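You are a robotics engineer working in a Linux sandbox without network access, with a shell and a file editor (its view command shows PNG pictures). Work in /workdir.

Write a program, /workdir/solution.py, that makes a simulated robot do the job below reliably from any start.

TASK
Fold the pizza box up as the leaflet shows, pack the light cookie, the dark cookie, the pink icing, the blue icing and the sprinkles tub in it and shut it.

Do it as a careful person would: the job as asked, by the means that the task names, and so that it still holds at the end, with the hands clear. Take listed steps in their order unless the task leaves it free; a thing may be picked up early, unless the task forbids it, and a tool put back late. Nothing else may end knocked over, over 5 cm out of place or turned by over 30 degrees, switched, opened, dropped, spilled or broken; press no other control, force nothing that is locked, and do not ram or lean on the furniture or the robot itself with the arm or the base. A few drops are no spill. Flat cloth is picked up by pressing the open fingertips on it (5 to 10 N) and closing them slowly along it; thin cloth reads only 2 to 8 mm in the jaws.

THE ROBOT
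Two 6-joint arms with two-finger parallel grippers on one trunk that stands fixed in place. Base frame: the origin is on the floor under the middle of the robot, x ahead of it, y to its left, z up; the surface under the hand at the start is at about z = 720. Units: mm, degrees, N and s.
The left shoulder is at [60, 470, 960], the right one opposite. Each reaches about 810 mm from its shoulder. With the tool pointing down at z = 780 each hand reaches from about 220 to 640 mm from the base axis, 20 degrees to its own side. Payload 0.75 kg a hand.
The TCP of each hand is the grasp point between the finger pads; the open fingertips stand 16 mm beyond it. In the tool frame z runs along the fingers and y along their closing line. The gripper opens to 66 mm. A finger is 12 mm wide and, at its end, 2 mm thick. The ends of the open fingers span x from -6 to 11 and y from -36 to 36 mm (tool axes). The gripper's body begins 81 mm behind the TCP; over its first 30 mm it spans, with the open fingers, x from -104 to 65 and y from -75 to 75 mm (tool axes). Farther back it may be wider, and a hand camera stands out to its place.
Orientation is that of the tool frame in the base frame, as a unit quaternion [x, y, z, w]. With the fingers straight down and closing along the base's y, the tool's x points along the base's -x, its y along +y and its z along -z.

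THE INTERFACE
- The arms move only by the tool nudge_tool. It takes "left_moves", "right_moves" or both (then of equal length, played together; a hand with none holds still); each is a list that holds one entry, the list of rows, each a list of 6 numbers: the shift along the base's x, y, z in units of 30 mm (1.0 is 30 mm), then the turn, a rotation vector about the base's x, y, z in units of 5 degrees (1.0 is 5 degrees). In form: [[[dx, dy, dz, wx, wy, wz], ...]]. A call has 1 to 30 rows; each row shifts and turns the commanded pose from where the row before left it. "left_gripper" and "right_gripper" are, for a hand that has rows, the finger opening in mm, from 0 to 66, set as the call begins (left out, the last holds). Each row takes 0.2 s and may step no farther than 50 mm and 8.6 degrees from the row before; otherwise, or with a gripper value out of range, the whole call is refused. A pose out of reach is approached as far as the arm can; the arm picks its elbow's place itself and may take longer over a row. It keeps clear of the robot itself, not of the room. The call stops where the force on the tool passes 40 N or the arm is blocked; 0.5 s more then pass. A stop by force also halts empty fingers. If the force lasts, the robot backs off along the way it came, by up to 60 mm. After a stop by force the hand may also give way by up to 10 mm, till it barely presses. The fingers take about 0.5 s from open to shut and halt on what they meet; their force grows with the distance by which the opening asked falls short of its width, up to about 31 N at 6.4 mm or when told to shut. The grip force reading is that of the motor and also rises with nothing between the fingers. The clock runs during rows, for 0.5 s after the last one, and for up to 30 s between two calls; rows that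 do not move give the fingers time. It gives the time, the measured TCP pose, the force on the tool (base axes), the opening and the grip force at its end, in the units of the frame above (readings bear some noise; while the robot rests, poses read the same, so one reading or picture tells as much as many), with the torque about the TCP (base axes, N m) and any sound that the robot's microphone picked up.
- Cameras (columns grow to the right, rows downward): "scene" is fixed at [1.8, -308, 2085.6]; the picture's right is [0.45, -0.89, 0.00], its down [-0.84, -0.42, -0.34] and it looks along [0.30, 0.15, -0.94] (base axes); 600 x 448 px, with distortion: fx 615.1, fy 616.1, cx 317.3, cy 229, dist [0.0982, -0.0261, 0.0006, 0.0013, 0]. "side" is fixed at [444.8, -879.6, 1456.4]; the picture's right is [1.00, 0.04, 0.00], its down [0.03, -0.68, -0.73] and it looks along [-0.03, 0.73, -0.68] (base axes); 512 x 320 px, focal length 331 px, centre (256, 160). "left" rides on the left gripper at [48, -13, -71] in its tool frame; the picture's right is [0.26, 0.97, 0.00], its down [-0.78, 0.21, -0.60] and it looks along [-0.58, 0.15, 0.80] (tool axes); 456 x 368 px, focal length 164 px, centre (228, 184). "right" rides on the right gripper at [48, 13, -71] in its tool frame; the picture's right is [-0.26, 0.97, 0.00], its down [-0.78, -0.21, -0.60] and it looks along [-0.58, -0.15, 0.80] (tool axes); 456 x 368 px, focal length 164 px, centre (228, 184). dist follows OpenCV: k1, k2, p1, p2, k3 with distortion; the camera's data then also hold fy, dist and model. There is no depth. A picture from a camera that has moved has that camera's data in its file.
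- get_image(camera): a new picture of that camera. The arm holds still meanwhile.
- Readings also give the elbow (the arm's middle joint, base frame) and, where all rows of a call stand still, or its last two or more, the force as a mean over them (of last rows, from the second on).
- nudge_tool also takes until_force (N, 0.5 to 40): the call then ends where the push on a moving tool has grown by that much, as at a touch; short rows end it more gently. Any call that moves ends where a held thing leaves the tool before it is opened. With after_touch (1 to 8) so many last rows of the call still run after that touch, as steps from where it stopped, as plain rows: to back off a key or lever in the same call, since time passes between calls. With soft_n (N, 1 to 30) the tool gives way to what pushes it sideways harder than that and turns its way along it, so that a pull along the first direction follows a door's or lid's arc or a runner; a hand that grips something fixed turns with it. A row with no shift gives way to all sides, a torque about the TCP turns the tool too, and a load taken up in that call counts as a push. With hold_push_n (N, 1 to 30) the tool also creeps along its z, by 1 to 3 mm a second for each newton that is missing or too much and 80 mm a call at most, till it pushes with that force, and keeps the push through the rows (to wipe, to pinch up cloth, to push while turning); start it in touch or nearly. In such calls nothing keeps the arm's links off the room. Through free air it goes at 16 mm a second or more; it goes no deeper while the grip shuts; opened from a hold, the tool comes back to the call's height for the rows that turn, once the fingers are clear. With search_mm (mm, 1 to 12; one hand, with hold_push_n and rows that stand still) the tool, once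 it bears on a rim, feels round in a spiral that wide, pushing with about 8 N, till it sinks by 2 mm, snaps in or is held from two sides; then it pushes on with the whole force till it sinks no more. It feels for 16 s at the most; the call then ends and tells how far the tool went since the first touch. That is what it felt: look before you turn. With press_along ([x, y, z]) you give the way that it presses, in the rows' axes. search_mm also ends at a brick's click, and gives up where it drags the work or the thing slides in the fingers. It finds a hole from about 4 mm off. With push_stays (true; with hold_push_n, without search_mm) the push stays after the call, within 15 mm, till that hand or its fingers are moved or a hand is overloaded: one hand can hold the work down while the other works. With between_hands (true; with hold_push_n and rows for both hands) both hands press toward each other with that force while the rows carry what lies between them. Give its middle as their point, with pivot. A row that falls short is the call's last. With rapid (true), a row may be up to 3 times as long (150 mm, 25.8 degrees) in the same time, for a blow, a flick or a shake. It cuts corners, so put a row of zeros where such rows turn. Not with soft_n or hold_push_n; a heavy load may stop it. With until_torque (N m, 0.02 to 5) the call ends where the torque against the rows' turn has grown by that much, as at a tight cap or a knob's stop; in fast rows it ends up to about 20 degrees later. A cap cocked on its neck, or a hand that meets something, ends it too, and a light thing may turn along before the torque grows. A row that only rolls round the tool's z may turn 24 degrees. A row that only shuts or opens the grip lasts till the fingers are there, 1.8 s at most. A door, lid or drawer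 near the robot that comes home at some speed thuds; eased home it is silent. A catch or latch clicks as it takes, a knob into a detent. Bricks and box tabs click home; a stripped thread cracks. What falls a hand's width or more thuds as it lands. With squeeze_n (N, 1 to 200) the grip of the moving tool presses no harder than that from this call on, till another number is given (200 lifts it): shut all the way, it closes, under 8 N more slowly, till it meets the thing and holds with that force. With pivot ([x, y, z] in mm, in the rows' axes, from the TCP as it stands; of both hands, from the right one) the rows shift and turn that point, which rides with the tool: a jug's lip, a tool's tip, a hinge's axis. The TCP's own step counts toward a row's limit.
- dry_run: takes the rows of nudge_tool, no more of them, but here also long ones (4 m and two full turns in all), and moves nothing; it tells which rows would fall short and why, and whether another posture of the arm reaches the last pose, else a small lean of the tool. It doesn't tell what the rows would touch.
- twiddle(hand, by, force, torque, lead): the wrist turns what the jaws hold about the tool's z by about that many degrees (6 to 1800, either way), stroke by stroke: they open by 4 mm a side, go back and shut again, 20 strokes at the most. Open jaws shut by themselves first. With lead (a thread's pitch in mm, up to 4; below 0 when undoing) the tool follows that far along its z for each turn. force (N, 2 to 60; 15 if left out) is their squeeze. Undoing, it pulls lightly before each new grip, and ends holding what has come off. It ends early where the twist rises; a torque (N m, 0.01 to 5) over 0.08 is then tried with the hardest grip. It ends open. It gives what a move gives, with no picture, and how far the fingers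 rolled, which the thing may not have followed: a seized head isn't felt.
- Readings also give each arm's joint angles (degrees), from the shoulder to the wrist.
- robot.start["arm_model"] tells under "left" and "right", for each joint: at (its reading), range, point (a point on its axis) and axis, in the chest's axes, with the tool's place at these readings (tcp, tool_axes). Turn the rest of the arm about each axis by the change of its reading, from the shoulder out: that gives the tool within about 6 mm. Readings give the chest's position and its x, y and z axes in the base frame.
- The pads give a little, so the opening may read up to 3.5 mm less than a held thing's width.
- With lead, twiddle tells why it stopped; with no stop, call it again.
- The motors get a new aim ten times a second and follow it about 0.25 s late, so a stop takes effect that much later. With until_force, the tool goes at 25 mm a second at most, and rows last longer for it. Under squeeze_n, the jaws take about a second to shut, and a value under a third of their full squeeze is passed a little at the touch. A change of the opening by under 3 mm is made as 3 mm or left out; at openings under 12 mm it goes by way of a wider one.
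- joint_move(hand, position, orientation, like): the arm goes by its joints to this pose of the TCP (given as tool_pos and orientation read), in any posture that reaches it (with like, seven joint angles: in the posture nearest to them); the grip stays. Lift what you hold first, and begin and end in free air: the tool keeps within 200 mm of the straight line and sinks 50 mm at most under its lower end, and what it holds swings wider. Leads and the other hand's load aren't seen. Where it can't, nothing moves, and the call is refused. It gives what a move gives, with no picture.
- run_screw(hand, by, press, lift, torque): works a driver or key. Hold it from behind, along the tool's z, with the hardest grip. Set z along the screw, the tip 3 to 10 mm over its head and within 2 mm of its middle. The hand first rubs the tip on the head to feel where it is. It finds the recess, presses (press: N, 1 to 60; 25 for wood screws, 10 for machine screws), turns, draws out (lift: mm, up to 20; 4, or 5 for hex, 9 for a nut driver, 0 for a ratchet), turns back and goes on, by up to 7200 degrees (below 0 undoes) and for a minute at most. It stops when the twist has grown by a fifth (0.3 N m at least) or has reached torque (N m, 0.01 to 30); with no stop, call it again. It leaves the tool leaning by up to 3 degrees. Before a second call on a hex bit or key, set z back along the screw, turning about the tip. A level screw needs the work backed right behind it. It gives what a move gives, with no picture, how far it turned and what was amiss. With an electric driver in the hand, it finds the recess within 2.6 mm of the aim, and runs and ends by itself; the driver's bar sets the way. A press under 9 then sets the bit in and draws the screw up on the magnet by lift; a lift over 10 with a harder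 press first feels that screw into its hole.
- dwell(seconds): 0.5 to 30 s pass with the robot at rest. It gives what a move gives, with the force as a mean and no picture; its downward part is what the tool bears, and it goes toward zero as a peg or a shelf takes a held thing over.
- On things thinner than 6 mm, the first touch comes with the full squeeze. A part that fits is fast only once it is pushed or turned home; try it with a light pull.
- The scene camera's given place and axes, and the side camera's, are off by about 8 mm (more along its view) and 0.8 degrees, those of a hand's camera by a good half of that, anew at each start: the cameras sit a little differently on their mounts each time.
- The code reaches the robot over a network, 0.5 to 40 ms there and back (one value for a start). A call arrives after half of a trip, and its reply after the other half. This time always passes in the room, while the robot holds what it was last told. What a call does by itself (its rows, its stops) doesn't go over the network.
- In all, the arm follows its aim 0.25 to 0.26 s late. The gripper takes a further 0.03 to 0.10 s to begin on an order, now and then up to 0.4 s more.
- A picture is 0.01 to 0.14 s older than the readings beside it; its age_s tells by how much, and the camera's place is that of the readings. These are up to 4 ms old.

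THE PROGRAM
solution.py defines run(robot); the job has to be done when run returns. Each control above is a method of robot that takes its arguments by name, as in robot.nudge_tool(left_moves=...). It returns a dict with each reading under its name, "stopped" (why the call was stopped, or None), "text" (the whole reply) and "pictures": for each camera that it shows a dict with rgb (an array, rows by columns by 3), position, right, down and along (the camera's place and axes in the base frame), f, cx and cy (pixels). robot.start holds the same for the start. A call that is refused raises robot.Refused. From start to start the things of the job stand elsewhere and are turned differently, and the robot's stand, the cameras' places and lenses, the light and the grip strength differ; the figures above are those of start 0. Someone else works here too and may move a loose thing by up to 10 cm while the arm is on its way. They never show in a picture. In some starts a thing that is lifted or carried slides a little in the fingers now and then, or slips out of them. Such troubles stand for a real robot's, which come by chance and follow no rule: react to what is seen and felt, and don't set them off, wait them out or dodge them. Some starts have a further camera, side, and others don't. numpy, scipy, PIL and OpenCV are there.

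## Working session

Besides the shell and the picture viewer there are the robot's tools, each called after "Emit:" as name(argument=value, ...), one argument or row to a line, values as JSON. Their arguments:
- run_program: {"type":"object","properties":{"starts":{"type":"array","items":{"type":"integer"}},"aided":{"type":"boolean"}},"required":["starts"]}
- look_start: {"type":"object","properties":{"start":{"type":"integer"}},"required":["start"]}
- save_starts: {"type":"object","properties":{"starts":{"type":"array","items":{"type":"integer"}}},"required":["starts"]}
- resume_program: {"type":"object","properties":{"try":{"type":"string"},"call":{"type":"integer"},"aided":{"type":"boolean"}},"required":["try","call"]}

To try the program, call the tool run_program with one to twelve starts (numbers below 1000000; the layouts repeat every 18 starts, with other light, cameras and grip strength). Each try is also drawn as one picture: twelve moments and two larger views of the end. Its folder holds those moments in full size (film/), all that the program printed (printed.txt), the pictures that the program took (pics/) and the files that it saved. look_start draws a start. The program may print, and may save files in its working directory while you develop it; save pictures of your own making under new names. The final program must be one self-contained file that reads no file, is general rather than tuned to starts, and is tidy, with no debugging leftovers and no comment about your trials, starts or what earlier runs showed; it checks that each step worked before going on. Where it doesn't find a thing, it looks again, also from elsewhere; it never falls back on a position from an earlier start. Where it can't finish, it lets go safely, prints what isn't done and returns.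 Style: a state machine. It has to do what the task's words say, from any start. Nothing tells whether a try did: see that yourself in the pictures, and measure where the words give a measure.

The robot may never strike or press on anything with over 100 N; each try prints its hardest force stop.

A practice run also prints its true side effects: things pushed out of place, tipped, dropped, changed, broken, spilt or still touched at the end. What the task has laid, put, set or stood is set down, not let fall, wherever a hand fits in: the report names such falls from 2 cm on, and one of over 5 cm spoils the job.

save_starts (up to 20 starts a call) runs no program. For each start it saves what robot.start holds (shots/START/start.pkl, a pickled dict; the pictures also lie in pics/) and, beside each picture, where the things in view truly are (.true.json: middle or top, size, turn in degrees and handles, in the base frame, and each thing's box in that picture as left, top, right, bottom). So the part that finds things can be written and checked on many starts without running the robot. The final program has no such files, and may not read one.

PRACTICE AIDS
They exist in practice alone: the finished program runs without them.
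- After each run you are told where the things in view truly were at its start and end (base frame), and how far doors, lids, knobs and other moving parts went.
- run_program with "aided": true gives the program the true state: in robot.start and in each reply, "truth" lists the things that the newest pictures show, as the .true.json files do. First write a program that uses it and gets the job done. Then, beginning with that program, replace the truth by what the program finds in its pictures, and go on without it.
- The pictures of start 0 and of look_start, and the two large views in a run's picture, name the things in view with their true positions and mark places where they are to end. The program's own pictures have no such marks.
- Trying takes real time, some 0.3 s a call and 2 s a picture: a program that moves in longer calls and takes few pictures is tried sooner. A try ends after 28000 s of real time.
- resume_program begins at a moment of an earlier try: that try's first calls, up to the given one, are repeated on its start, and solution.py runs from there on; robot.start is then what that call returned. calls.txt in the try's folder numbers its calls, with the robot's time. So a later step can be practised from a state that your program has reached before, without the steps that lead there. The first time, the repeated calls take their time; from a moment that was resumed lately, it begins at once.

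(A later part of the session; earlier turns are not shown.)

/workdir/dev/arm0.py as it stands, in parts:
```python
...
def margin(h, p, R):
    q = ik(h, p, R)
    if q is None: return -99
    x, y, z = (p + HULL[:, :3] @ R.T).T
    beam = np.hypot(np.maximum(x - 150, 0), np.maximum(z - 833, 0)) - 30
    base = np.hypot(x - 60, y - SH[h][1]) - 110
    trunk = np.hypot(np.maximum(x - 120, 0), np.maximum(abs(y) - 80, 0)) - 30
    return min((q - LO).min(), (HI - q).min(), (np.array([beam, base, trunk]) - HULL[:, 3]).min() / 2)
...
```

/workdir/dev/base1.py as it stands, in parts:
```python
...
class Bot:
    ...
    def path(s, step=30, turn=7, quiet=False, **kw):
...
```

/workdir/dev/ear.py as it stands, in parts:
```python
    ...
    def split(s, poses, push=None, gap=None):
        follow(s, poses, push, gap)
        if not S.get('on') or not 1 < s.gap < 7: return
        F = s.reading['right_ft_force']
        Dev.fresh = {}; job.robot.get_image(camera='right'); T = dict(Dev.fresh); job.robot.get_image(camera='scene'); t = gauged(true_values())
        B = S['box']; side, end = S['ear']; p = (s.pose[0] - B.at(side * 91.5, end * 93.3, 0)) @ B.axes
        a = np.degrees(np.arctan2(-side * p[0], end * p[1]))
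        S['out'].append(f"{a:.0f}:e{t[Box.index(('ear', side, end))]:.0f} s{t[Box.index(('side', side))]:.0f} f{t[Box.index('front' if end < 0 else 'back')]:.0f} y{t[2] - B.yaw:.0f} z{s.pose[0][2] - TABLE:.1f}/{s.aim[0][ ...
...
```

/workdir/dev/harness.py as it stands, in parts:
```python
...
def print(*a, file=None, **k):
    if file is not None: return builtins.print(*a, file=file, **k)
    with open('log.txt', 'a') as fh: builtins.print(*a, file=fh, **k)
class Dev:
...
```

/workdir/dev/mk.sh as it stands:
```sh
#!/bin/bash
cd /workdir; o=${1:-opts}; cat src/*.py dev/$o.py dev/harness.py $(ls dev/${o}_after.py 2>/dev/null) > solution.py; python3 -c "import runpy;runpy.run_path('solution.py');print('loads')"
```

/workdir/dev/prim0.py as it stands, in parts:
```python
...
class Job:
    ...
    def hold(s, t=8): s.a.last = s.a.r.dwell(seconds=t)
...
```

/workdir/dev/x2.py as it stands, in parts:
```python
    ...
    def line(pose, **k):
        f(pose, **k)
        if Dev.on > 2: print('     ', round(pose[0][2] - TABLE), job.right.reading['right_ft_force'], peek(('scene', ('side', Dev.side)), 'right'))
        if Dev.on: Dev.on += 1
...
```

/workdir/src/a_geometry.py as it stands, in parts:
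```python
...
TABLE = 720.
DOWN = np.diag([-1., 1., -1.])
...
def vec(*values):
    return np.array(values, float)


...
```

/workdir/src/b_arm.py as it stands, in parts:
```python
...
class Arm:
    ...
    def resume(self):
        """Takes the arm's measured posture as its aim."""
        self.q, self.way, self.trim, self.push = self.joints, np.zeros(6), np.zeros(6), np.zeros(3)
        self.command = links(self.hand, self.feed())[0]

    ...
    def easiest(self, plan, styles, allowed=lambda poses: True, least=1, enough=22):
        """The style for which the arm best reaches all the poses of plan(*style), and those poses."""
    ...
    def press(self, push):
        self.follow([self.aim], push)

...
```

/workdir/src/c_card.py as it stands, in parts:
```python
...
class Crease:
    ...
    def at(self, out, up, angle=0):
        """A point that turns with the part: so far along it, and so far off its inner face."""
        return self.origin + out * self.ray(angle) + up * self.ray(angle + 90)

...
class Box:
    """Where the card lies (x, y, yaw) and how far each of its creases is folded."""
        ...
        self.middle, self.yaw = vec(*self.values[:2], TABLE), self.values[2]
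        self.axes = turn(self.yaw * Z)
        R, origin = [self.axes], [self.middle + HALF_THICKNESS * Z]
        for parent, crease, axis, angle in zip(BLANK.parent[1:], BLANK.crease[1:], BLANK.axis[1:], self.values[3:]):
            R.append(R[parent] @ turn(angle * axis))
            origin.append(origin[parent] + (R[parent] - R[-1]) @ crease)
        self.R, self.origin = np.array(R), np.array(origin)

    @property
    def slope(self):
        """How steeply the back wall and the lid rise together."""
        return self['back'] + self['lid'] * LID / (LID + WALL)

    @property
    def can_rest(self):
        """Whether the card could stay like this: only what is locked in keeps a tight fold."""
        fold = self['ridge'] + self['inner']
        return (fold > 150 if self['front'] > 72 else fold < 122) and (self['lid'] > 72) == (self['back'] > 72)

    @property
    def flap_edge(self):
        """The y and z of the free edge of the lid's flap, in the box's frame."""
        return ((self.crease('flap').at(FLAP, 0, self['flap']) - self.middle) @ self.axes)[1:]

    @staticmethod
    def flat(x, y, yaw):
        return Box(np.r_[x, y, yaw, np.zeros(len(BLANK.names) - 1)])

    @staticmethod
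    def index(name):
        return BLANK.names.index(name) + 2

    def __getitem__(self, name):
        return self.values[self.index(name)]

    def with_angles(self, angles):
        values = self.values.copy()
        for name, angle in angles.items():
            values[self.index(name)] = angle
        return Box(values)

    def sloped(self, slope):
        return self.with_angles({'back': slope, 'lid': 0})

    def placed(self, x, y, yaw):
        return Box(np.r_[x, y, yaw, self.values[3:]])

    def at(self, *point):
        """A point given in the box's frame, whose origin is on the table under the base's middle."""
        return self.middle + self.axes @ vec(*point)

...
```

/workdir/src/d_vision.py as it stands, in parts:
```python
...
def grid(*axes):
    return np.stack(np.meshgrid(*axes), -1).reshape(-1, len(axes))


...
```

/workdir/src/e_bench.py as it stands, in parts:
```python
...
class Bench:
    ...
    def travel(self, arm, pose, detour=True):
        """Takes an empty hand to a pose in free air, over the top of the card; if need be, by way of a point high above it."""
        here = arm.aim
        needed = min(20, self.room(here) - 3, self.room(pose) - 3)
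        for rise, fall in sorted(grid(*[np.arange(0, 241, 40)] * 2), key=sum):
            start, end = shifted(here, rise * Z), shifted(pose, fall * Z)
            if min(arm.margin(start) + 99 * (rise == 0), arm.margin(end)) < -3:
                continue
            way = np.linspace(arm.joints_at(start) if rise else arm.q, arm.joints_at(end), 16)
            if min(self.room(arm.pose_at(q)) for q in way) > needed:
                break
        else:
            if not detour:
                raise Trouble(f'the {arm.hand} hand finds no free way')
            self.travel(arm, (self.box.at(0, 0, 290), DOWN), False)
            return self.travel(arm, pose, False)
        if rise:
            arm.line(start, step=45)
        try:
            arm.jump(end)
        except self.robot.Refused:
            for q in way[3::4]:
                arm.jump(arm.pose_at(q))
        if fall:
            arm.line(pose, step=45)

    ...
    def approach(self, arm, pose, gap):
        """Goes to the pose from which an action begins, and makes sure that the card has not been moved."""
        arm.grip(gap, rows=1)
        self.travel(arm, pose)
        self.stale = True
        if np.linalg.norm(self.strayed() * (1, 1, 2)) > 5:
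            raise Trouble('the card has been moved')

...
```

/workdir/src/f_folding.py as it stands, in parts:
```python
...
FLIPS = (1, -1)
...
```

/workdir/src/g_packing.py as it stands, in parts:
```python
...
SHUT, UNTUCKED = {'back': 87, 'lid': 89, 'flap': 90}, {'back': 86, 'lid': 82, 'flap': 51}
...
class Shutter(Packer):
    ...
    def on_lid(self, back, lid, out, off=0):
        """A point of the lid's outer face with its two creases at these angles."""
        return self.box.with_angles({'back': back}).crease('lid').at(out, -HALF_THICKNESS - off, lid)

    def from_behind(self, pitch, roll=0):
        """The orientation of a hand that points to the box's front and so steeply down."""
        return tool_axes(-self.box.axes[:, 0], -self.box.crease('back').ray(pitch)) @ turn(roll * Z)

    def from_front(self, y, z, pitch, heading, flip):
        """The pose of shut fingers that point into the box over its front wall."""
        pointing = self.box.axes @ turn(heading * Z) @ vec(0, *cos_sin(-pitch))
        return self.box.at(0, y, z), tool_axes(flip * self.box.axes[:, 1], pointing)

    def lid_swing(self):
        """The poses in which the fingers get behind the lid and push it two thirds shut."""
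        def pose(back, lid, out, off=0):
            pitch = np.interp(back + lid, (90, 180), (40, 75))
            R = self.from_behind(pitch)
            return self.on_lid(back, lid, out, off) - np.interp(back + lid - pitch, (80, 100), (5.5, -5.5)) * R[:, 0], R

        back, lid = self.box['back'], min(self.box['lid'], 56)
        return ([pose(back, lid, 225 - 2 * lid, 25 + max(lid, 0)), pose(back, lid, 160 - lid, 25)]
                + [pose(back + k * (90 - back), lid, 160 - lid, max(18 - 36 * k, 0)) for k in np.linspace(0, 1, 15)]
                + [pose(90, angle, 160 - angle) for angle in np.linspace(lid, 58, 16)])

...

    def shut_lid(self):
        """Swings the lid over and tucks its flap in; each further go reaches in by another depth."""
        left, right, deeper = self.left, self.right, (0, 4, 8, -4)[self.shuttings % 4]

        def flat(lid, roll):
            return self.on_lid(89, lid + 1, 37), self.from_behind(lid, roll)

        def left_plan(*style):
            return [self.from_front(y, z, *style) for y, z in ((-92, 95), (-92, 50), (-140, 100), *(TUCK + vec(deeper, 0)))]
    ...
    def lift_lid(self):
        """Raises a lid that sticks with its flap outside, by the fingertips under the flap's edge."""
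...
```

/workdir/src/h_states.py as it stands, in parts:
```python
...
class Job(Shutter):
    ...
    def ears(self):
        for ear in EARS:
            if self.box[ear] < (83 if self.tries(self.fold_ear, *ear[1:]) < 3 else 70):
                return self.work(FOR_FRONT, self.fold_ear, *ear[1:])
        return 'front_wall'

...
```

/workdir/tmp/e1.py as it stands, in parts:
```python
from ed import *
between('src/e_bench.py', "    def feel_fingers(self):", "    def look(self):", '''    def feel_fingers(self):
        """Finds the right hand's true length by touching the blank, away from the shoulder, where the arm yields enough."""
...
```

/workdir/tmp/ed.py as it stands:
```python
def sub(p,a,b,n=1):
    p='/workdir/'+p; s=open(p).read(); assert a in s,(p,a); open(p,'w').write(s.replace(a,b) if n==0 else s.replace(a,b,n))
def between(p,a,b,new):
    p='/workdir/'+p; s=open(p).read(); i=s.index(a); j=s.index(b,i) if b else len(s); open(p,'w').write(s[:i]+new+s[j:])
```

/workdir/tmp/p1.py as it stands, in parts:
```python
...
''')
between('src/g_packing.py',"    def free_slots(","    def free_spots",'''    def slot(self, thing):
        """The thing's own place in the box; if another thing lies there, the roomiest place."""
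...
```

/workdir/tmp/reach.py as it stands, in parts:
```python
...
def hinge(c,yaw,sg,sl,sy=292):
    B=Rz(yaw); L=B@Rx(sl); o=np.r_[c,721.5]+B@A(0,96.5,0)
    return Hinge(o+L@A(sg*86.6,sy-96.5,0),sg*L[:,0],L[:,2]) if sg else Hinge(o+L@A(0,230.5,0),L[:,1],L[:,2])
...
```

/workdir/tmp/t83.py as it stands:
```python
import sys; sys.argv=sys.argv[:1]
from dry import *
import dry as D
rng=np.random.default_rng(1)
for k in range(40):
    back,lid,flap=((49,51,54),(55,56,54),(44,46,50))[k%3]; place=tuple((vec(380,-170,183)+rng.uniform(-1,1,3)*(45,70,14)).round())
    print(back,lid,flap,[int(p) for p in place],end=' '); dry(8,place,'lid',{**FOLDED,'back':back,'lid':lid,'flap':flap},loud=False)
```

```bash
cd /workdir; cut -c1-120 runs/117*/log.txt
```

```text
restored 111_start206 1366.8 lid
   moved [ 2  1 -3] err [ 0.2  0.6 -0.1] in=91(+5) ba=86(+1) li=81(-1) fl=51(+1)
1493s#893 lift_lid
1512s#895 l [  33 -481  267] e [0 0 1] F [-2  1  0] g 0.0 0.0 21.8 ba=86? li=81? fl=51
1516s#899 l [  -1 -123   52] e [-1  1  0] F [  9 -10   5] g  0.0 22.0 ba=86 li=81 fl=51
1517s#901 l [   0 -102   42] e [ 0  0 -2] F [ 10 -11   5] g  0.0 21.8 ba=49 li=81? fl=51? d[ 0 -1  0] t0 z721.0
1520s#903 l [  0 -55 160] e [ 0  2 -1] F [ 11 -17  -1] g  0.0 20.9 ba=49? li=51 fl=54 d[ 0 -1  0] t0 z721.0
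1526s#906 l [  -1 -106  171] e [-1  1  1] F [-13  16  -1] g  0.0 21.0 ba=49? li=51 fl=54 d[ 0 -1  0] t0 z721.0
   moved [ 0 -1  0] err [-0.9  0.7 -0. ] ba=49(+2) li=51(-2) fl=54(-1)
1538s#917 shut_lid
1557s#919 l [  30 -480  266] e [ 1 -3  1] F [-3  2  0] g 0.0 0.0 21.2 ba=49? li=51 fl=54? d[ 1 -1  0] t0 z721.0
1562s#923 l [  1 -90  54] e [1 2 4] F [  9 -13  10] g  0.0 21.4 ba=49 li=51 fl=54? d[ 2 -2  0] t0 z721.0
1562s#925 l [  1 -89  54] e [1 3 4] F [ 2 -3 12] g  0.0 21.7 ba=49 li=51 fl=54? d[ 2 -2  0] t0 z721.0
1563s#927 r [-36 535 231] e [-2  3  1] F [ 5 -3 -1] g 30.0 29.9 0.0 ba=49 li=51 fl=54? d[ 2 -2  0] t0 z721.0
1568s#931 r [  0 137 148] e [0 0 0] F [-2  1  7] g  29.9 0.0 ba=49? li=51 fl=54 d[ 2 -2  0] t0 z721.0
1574s#933 r [-11   8 131] e [-11  -5  27] F [15 16 29] g  30.7 1.9 ba=70 li=59 fl=54 d[10 41 -1] t0 z721.0
1575s#935 r [-11   6 131] e [-11  -7  27] F [14 15 30] g  30.7 1.7 ba=70 li=59 fl=54 d[10 41 -1] t0 z721.0
1576s#937 r [ -8   7 115] e [-8 -6 11] F [ 3  5 14] g 0.0 0.0 22.7 ba=71 li=58 fl=54 d[19 51 -1] t0 z721.0
1580s#939 r [ 0 39 84] e [ 0 -1 -1] F [10  6  4] g  0.0 22.9 ba=67 li=59 fl=54 d[19 51 -1] t0 z721.0
1581s#941 r [ 1 48 79] e [ 1  2 -3] F [-12  -9  -5] g 15.0 15.1 0.1 ba=65 li=59 fl=54 d[19 53 -1] t0 z721.0
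1582s#943 r [ 1 55 77] e [ 1  2 -2] F [-8 -7 -7] g 30.0 29.9 0.1 ba=63 li=59 fl=54 d[19 55 -1] t0 z721.0
1584s#945 r [ 2 62 76] e [ 2  2 -1] F [-12  -9  -5] g 45.0 44.9 0.0 ba=62 li=60 fl=54 d[19 56 -1] t0 z721.0
1585s#947 r [ 0 69 74] e [0 1 0] F [-11  -8  -5] g 60.0 60.0 0.3 ba=61 li=60 fl=54 d[19 56 -1] t0 z721.0
1586s#949 r [ 0 67 67] e [ 0  1 -2] F [-2 -1  5] g  59.7 0.0 ba=61 li=62 fl=54 d[19 56 -1] t0 z721.0
1587s#951 r [ 2 68 65] e [ 2  2 -4] F [-3 -2  6] g  60.0 0.0 ba=61 li=62 fl=54 d[19 57 -1] t0 z721.0
1588s#953 l [  4 -93  51] e [ 4 -1 -2] F [ 1  1 -8] g  0.0 21.2 ba=61 li=62 fl=54 d[19 57 -1] t0 z721.0
1590s#955 l [   1 -115   65] e [0 0 0] F [-11  14  -8] g  0.0 21.5 ba=61 li=62 fl=54 d[19 57 -1] t0 z721.0
1591s#957 l [  -1 -140   99] e [-1  0 -1] F [-9 11 -7] g  0.0 21.7 ba=61 li=62 fl=54 d[19 57 -1] t0 z721.0
1592s#959 l [   0 -125  100] e [ 0 -1  0] F [  9 -13   2] g  0.0 21.6 ba=61 li=62 fl=54 d[19 57 -1] t0 z721.0
1593s#961 r [-1 65 63] e [-1  2 -1] F [11 12 11] g  59.7 0.0 ba=61 li=62 fl=54 d[23 65 -1] t0 z721.0
1594s#963 l [ -4 -79  77] e [-4 -2  0] F [  9 -16   3] g  0.0 20.6 ba=50 li=66 fl=80 d[23 75 -1] t0 z721.0
1596s#965 r [ 0 67 56] e [ 0  5 -4] F [12 12  7] g  59.7 0.0 ba=42 li=73 fl=77 d[23 83 -1] t0 z721.0
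1597s#967 l [ -2 -80  66] e [-2  0 -1] F [-3  4  4] g  0.0 21.5 ba=51 li=63 fl=64 d[23 83 -1] t0 z721.0
1598s#969 r [ 1 63 54] e [ 1  2 -4] F [10 10  4] g  59.7 0.0 ba=53 li=64 fl=64 d[23 83 -1] t0 z721.0
1600s#971 l [   8 -129  107] e [2 0 0] F [-10  14  -6] g  0.0 21.5 ba=54 li=64 fl=64 d[23 83 -1] t0 z721.0
1602s#973 r [-2 62 52] e [-2  2  1] F [ 8 11 10] g  59.2 0.0 ba=54 li=66 fl=64 d[24 87 -1] t0 z721.0
1612s#976 r [  1  61 119] e [ 1  0 -2] F [ 2  1 -8] g  60.0 0.0 ba=53 li=54 fl=64 d[24 89 -1] t0 z721.0
   moved [24 89 -1] err [-1.2  1.8 -0. ] ba=53(-2) li=54(+2) fl=64(+1)
1621s#985 move_box [ 370. -150.  183.]
   moved [6 8 3] err [-0.1  0.1  0.7]
1666s#998 shut_lid
1668s#1000 l [ -24 -474  267] e [ 1 -3  2] F [-1  1 -1] g 0.0 0.0 21.1 ba=53? li=54? fl=64? d[ 0  0 -1] t0 z721.0
1672s#1004 l [  1 -89  54] e [1 3 4] F [  9 -13  12] g  0.0 22.0 ba=52 li=53 fl=64 d[ 1 -1 -1] t0 z721.0
1673s#1006 l [  1 -89  54] e [1 3 4] F [ 1 -2 11] g  0.0 21.6 ba=52 li=53 fl=64 d[ 1 -1 -1] t0 z721.0
1673s#1008 r [ 34 539 230] e [0 1 0] F [-10   7   1] g 30.0 29.9 0.2 ba=52 li=53 fl=64 d[ 1 -1 -1] t0 z721.0
1678s#1012 r [  1 126 142] e [1 0 0] F [-3  2  7] g  29.9 0.0 ba=52 li=53 fl=64 d[ 1 -1 -1] t0 z721.0
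1684s#1014 r [ -5  13 108] e [-5  0  4] F [12 10  7] g  29.9 0.8 ba=61 li=59 fl=64 d[-3 72 -1] t0 z721.0
1685s#1016 r [ -6  13 108] e [-6  0  4] F [10 10  9] g  29.9 0.1 ba=62 li=59 fl=64 d[-3 72 -1] t0 z721.0
1686s#1018 r [ -6  12 106] e [-6 -1  2] F [1 3 8] g 0.0 0.0 22.8 ba=62 li=59 fl=64 d[-8 75 -3] t0 z721.0
1690s#1020 r [-1 38 84] e [-1 -1 -1] F [9 5 4] g  0.0 22.3 ba=54 li=55 fl=64 d[-8 75 -3] t0 z721.0
1691s#1022 r [-1 45 81] e [-1 -2 -2] F [-14  -8  -6] g 15.0 15.1 0.1 ba=53 li=54 fl=64 d[-8 77 -2] t0 z721.0
1692s#1024 r [ 1 53 77] e [ 1  0 -2] F [-14  -8  -6] g 30.0 29.9 0.0 ba=53 li=54 fl=64 d[-8 77 -3] t0 z721.0
1693s#1026 r [ 0 61 75] e [ 0  0 -2] F [-14  -7  -6] g 45.0 44.9 0.0 ba=53 li=54 fl=64 d[-8 78 -2] t0 z721.0
1694s#1028 r [ 0 68 72] e [ 0  1 -2] F [-13  -7  -7] g 60.0 60.0 0.0 ba=53 li=54 fl=64 d[-8 79 -3] t0 z721.0
1696s#1030 r [ 1 67 67] e [ 1  1 -2] F [-1 -2  4] g  60.0 0.2 ba=53 li=54 fl=64 d[-8 79 -3] t0 z721.0
1697s#1032 r [ 3 67 64] e [ 3  2 -5] F [-3 -1  4] g  60.0 0.0 ba=53 li=54 fl=64 d[-8 79 -3] t0 z721.0
1698s#1034 l [  2 -94  53] e [ 2 -2  0] F [ 1  0 -7] g  0.0 21.3 ba=53 li=54 fl=64? d[-8 79 -3] t0 z721.0
1699s#1036 l [   1 -116   65] e [-1 -1  0] F [-8 15 -7] g  0.0 21.5 ba=53 li=54 fl=64? d[-8 79 -3] t0 z721.0
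1700s#1038 l [   0 -140  100] e [0 0 0] F [-6 13 -7] g  0.0 21.1 ba=53 li=54 fl=64? d[-8 79 -3] t0 z721.0
1701s#1040 l [   0 -119   99] e [ 0  1 -1] F [  6 -13   2] g  0.0 21.4 ba=53 li=54 fl=64? d[-8 79 -3] t0 z721.0
1703s#1042 r [ 1 65 59] e [ 1  2 -5] F [12  7  4] g  60.0 0.1 ba=56 li=56 fl=64 d[-8 79 -3] t0 z721.0
1704s#1044 l [  2 -72  77] e [2 1 0] F [  7 -16   4] g  0.0 21.1 ba=56 li=56 fl=64 d[-8 79 -3] t0 z721.0
1706s#1046 r [ 1 65 58] e [ 1  3 -3] F [13 10  6] g  59.7 0.0 ba=56 li=58 fl=63 d[-8 79 -2] t0 z721.0
1707s#1048 l [  2 -76  65] e [ 2  0 -2] F [-2  4  6] g  0.0 21.0 ba=57 li=59 fl=63 d[-8 79 -2] t0 z721.0
1708s#1050 r [ 0 64 54] e [ 0  2 -4] F [12  9  5] g  59.7 0.2 ba=59 li=60 fl=60 d[-8 81 -2] t0 z721.0
1710s#1052 l [   5 -125  108] e [-1  0  1] F [-8 15 -5] g  0.0 21.5 ba=59 li=60 fl=57 d[-8 81 -2] t0 z721.0
1712s#1054 r [ 0 64 47] e [ 0  3 -4] F [12 10  6] g  59.7 0.0 ba=52 li=64 fl=57 d[-10  92  -2] t0 z721.0
1722s#1057 r [ -1  60 119] e [-1 -1 -2] F [  1   2 -10] g  60.0 0.2 ba=53 li=54 fl=57 d[-10  93  -2] t0 z721.0
   moved [-16 104  -5] err [-0.2  2.2  0. ] in=92(+5) ba=52(-2) li=54(+2) fl=57(-0)
1731s#1066 move_box [ 370. -150.  183.]
lid: the right hand finds no free way
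   moved [ 0 -2  0] err [-0.5  1.7 -0.2] in=92(+5) ba=52(-1) li=54(+1) fl=57(+1)
1778s#1079 move_box [ 370. -150.  183.]
lid: the right hand finds no free way
lid: the right hand finds no way to reach the work
lid: the right hand finds no way to reach the work
   moved [ 0 -2  0] err [-0.7  2.1 -0.1] in=92(+6) ba=52(-2) li=54(+1) fl=57(-0)
1812s#1092 move_box [ 370. -150.  183.]
lid: the right hand finds no free way
lid: the right hand finds no way to reach the work
Not done: lid
1834s#1096 end lid cpu 137
```

```bash
cd /workdir && cat > dev/o7.py <<'E'


USE_TRUTH, EXTRA, STOP_AT = False, False, None
FROM = ('111_start206', 884)
LOUD = 'move_box fold_flap shut_lid press_lid lift_lid'.split()
PEEK = ('side', 'back', 'lid', 'flap', ('wing', 1), ('wing', -1), ('side', 1), ('side', -1))
VERBOSE = {}
def MAIN(job):
    self = job; left, right = job.left, job.right
    for a in (job.left, job.right): a.resume()
    job.box = Box(np.r_[373.7, -148.2, 179.2, job.box.values[3:]]).with_angles(UNTUCKED)
    job.lift_lid()
    job.box = job.box.placed(373.3, -149.3, 179.2).with_angles({'back': 49, 'lid': 51, 'flap': 54})
    back, lid = 49, 51
    def pose(back, off=0, roll=0):
        closure = back + lid
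        R = self.from_behind(np.interp(closure, (100, 135), (40, 48)))
        return self.on_lid(back, lid, np.interp(closure, (80, 105), (100, 14)), off) - 5.5 * R[:, 0], R
    swing = [pose(back, 70), pose(back, 20)] + [pose(b) for b in np.linspace(back, 90, 12)]
    print([round(right.margin(p)) for p in swing])
    _, (above, pin) = left.easiest(lambda *style: [self.from_front(y, z, *style) for y, z in ((-92, 95), (-92, 50))], grid((48, 54), (12, 25), FLIPS))
    self.approach(left, above, 0)
    left.line(pin, step=15)
    left.press(-10 * Z)
    self.approach(right, swing[0], 30)
    Dev.verbose = PEEK
    right.line(swing[1])
    for p in swing[2:]: right.line(p)
    right.hold(1)
    right.line(swing[-1])
    right.line(swing[0])
E
dev/mk.sh o7
```

```text
loads
```

Emit:
resume_program(
  try="110_start206",
  call=878,
  aided=true,
)

```text
start 206: the program ran to its end; ended at 1526 s after 48 calls; force stops 0; side effects: kit box roll is still touched; picture: runs/118_start206/film.png
truly, at the start (base frame, mm): pizza box middle [401.0, -181.0, 721.0], turned 153.0 degrees; light cookie middle [286.0, 213.0, 732.0], turned -95.0 degrees; pizza box inside top [401.0, -183.0, 723.0], turned 153.0 degrees; dark cookie middle [292.0, 136.0, 732.0], turned -75.0 degrees; pink icing middle [373.0, 205.0, 735.0], turned -95.0 degrees; blue icing middle [376.0, 128.0, 735.0], turned -95.0 degrees; sprinkles tub middle [452.0, 160.0, 735.0], turned -95.0 degrees; teal party tray middle [365.0, 168.0, 725.0], turned -95.0 degrees; pizza box right side middle [298.0, -129.0, 721.0], turned to 0.0 degrees (shut 90.0, open 0.0); pizza box right front ear middle [354.0, -20.0, 721.0], turned to -0.0 degrees (shut 90.0, open 0.0); pizza box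 front wall middle [456.0, -74.0, 721.0], turned to -0.0 degrees (shut 90.0, open 0.0); pizza box wall top middle [469.0, -49.0, 721.0], turned to -0.0 degrees (shut 90.0, open 0.0); pizza box right back ear middle [244.0, -236.0, 721.0], turned to 0.0 degrees (shut 90.0, open 0.0); pizza box inner wall middle [481.0, -25.0, 721.0], turned to 0.0 degrees (shut 90.0, open 0.0); pizza box back wall middle [347.0, -289.0, 721.0], turned to -0.0 degrees (shut 90.0, open 0.0); pizza box left side middle [505.0, -234.0, 721.0], turned to 0.0 degrees (shut 90.0, open 0.0)
truly, at the end (base frame, mm): pizza box middle [374.0, -155.0, 721.0], turned 178.0 degrees; light cookie middle [336.0, -187.0, 731.0], turned -43.0 degrees; pizza box inside top [374.0, -157.0, 723.0], turned 178.0 degrees; dark cookie middle [339.0, -112.0, 731.0], turned -38.0 degrees; pink icing middle [419.0, -210.0, 734.0], turned -175.0 degrees; blue icing middle [402.0, -158.0, 734.0], turned -147.0 degrees; sprinkles tub middle [427.0, -113.0, 734.0], turned -161.0 degrees; pizza box wall top middle [377.0, -62.0, 770.0], turned to 81.8 degrees (shut 90.0, open 0.0); pizza box front wall middle [377.0, -59.0, 746.0], turned to 90.5 degrees (shut 90.0, open 0.0); pizza box inner wall middle [377.0, -66.0, 747.0], turned to 97.3 degrees (shut 90.0, open 0.0); pizza box lid middle [371.0, -261.0, 848.0], turned to 52.6 degrees (shut 90.0, open 0.0); pizza box back wall middle [371.0, -267.0, 740.0], turned to 50.8 degrees (shut 90.0, open 0.0); pizza box right side middle [283.0, -152.0, 746.0], turned to 90.9 degrees (shut 90.0, open 0.0); pizza box left side middle [465.0, -158.0, 746.0], turned to 91.0 degrees (shut 90.0, open 0.0); pizza box right back ear middle [307.0, -246.0, 745.0], turned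 to 89.5 degrees (shut 90.0, open 0.0); pizza box right lid wing middle [285.0, -239.0, 847.0], turned to 89.4 degrees (shut 90.0, open 0.0)
truly, parts that move: pizza box right side turns from 90 (shut) to 0 (open) degrees: 0 at the start, 0 to 90.9 on the way, 90.9 at the end; pizza box right front ear turns from 90 (shut) to 0 (open) degrees: -0 at the start, -0 to -0 on the way, -0 at the end; pizza box front wall turns from 90 (shut) to 0 (open) degrees: -0 at the start, -0 to 90.5 on the way, 90.5 at the end; pizza box wall top turns from 90 (shut) to 0 (open) degrees: -0 at the start, -0 to 81.8 on the way, 81.8 at the end; pizza box right back ear turns from 90 (shut) to 0 (open) degrees: 0 at the start, 0 to 89.5 on the way, 89.5 at the end; pizza box inner wall turns from 90 (shut) to 0 (open) degrees: 0 at the start, 0 to 97.3 on the way, 97.3 at the end; pizza box back wall turns from 90 (shut) to 0 (open) degrees: -0 at the start, -0 to 89 on the way, 50.8 at the end; pizza box left side turns from 90 (shut) to 0 (open) degrees: 0 at the start, 0 to 91 on the way, 91 at the end
```

```bash
cd /workdir; cut -c1-170 runs/118*/log.txt
```

```text
restored 111_start206 1366.8 lid
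1485s#884 lift_lid
[41, 40, 39, 37, 37, 37, 36, 35, 34, 33, 32, 31, 31, 30]
1513s#903 r [  0 148  67] e [ 0  0 -1] F [6 2 6] g  29.9 0.0 ba=49 li=51 fl=53? wN=89 wF=89 sN=91? sF=91? d[ 2 -2  0] t0 z721.0
1514s#905 r [ -1 130  64] e [-1  2 -1] F [10  2  8] g  29.9 0.1 ba=49 li=51 fl=53? wN=89 wF=89 sN=91? sF=91? d[ 2 -2  0] t0 z721.0
1514s#907 r [ -1 127  54] e [-1  1  0] F [9 4 8] g  29.9 0.1 ba=52 li=52 fl=53? wN=89 wF=89 sN=91? sF=91? d[ 2 -2  0] t0 z721.0
1515s#909 r [ -2 124  52] e [-2  0  1] F [11  3  7] g  29.9 0.0 ba=57 li=52 fl=53? wN=89 wF=89 sN=91? sF=91? d[ 2 -2  0] t0 z721.0
1516s#911 r [ -2 121  52] e [-2  1  0] F [ -1   3 -10] g  29.9 0.0 ba=60 li=52 fl=53? wN=89 wF=89 sN=91? sF=91? d[ 2 -2  0] t0 z721.0
1517s#913 r [ -3 118  53] e [-3  1 -1] F [ -3   1 -10] g  29.9 0.2 ba=64 li=52 fl=53? wN=89 wF=89 sN=91? sF=91? d[ 2 -2  0] t0 z721.0
1517s#915 r [ -3 115  55] e [-3  1  0] F [ -1   2 -10] g  29.9 0.1 ba=66 li=53 fl=53? wN=89 wF=89 sN=91? sF=91? d[ 2 -2  0] t0 z721.0
1518s#917 r [ -2 111  56] e [-2  2  0] F [ 2  3 -9] g  30.2 0.6 ba=70 li=54 fl=53? wN=89 wF=89 sN=91? sF=91? d[ 2 -2  0] t0 z721.0
1519s#919 r [ -2 107  56] e [-2  1 -1] F [ 4  4 -8] g  29.9 0.0 ba=73 li=56 fl=53? wN=89 wF=89 sN=91? sF=91? d[ 2 -2  0] t0 z721.0
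1520s#921 r [ -2 103  56] e [-2  1  0] F [ 2  4 -7] g  30.2 0.4 ba=77 li=57 fl=53 wN=89? wF=89 sN=91? sF=91? d[ 2 -2  0] t0 z721.0
1520s#923 r [ -2 100  56] e [-2  1 -1] F [ 3  4 -9] g  29.9 0.0 ba=81 li=57 fl=53 wN=89? wF=89 sN=91? sF=91? d[ 2 -2  0] t0 z721.0
1521s#925 r [-3 96 56] e [-3  2  0] F [ 6  4 -6] g  29.9 0.0 ba=84 li=57 fl=53 wN=89? wF=89 sN=91? sF=91? d[ 2 -2  0] t0 z721.0
1522s#927 r [-2 92 57] e [-2  2  1] F [13  6  9] g  29.9 0.0 ba=88 li=57 fl=53 wN=89? wF=89 sN=91? sF=91? d[ 2 -2  0] t0 z721.0
1524s#930 r [-2 92 57] e [-2  1  1] F [11  5  7] g  29.9 0.0 ba=89 li=57 fl=53 wN=89? wF=89 sN=91? sF=91? d[ 2 -2  0] t0 z721.0
1526s#932 r [  1 197  77] e [1 1 0] F [11 -3  5] g  29.9 0.0 ba=51 li=53 fl=53? wN=89? wF=89? sN=91 sF=91 d[ 2 -2 -1] t0 z721.0
1526s#932 end lid cpu 3
```

```bash
cd /workdir && python3 - <<'E'
import sys; sys.path.insert(0,'tmp')
from ed import *
between('src/g_packing.py','    def lid_swing(self):','    def shut_lid(self):','''    @property
    def lid_bent(self):
        """Whether the lid has been down before. It is then pushed at its hinge, lest its wings catch on the ears."""
        return self.box['lid'] > 20

    def lid_swing(self):
        """The poses in which the fingers get behind the lid and push it two thirds shut."""
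        def pose(back, lid, off=0, beyond=0):
            out = np.interp(back + lid, (80, 105), (100, 16)) if self.lid_bent else 160 - lid
            pitch = np.interp(back + lid, (90, 180), (40, 75))
            R = self.from_behind(pitch)
            return self.on_lid(back, lid, out + beyond, off) - np.interp(back + lid - pitch, (80, 100), (5.5, -5.5)) * R[:, 0], R

        back, lid = self.box['back'], min(self.box['lid'], 56)
        return ([pose(back, lid, 70) if self.lid_bent else pose(back, lid, 25, 67), pose(back, lid, 25)]
                + [pose(back + k * (90 - back), lid, max(18 - 36 * k, 0)) for k in np.linspace(0, 1, 15)]
                + [pose(90, angle) for angle in np.linspace(lid, 58, 4 if self.lid_bent else 16)])

    def lid_hold(self, roll):
        """The poses in which the fingers turn on the lid and spread, so that the rear one ends at its hinge."""
        def pose(share, gap=0):
            lid, out, pitch = first + share * (last - first)
            return (self.on_lid(90, lid, out) + (way * gap / 2 - 5.5 + 4.5 * share) * self.from_behind(pitch)[:, 0],
                    self.from_behind(pitch, share * roll))

        first, last, way = (vec(58, 16, 63), vec(58, 13, 57), 1) if self.lid_bent else (vec(58, 102, 63), vec(60, 68, 70), -1)
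        return [pose(share) for share in np.linspace(0, 1, 16)], {gap: pose(1, gap) for gap in (15, 30, 45, 60)}

''')
sub('src/e_bench.py','''            self.travel(arm, (self.box.at(0, 0, 290), DOWN), False)
''','''            self.travel(arm, (vec(*(here[0] + pose[0])[:2] / 2, TABLE + 320), DOWN), False)
''')
sub('src/e_bench.py','if need be, by way of a point high above it','if need be, by way of a point high in between')
E
cd tmp; sed -i 's/vec(380,-170,183)+rng.uniform(-1,1,3)\*(45,70,14)/vec(380,-140,183)+rng.uniform(-1,1,3)*(45,100,14)/; s/((49,51,54),(55,56,54),(44,46,50))\[k%3\]/((49,51,54),(55,56,54),(44,46,50),(33,38,60))[k%4]/; s/range(40)/range(60)/' t83.py; python3 t83.py | grep -v 'done .. {}' | cut -c1-120|head -60; cd ..; dev/mk.sh o6
```

```text
55 56 54 [404, -135, 173] 8 71 lid: the right hand finds no way to reach the work
loads
```

```bash
cd /workdir && ls && ls src dev keep && wc -l src/*.py && cat dev/mk.sh && cat dev/o6.py && ls runs | tail -20
```

```text
dev
keep
pics
runs
shots
solution.py
src
start0
tmp
dev:
arm0.py
base0.py
base1.py
base2.py
c.sh
cam0.py
dbg.py
e1.py
e2.py
e3.py
e4.py
e5.py
e6.py
e7.py
e8.py
e9.py
ear.py
earv.py
earv.sh
f1.py
fit0.py
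harness.py
kin0.py
l.sh
last.sh
lock.py
mk.sh
mont.py
o1.py
o2.py
o3.py
o4.py
o4_after.py
o5.py
o6.py
o7.py
opts.py
p.sh
peek.py
pk.py
prim0.py
probe.py
s.sh
sd.sh
sum.sh
sv.py
v.sh
x1.py
x2.py
z.py

keep:
solution_102.py
solution_110.py
src_088
src_101
src_110

src:
a_geometry.py
b_arm.py
c_card.py
d_vision.py
d_with_things.py
e_bench.py
f_folding.py
g_packing.py
h_states.py
   77 src/a_geometry.py
  240 src/b_arm.py
  187 src/c_card.py
  302 src/d_vision.py
   67 src/d_with_things.py
  173 src/e_bench.py
  452 src/f_folding.py
  320 src/g_packing.py
  177 src/h_states.py
 1995 total
#!/bin/bash
cd /workdir; o=${1:-opts}; cat src/*.py dev/$o.py dev/harness.py $(ls dev/${o}_after.py 2>/dev/null) > solution.py; python3 -c "import runpy;runpy.run_path('solution.py');print('loads')"


USE_TRUTH, EXTRA, STOP_AT = False, False, None
FROM = ('111_start206', 884)
LOUD = 'move_box fold_flap shut_lid press_lid lift_lid'.split()
PEEK = ('scene', 'back', 'lid', 'flap')
VERBOSE = {'shut_lid': PEEK, 'lift_lid': PEEK}
def MAIN(job):
    for a in (job.left, job.right): a.resume()
    job.expect(SHUT, UNTUCKED, UPRIGHT, AJAR); job.shuttings = 0
    job.goes[job.fold_flap,] = 1
    job.run()
110_start198
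110_start199
110_start200
110_start201
110_start202
110_start203
110_start204
110_start205
110_start206
110_start207
110_start208
110_start212
111_start206
112_start206
113_start206
114_start206
115_start206
116_start206
117_start206
118_start206
```

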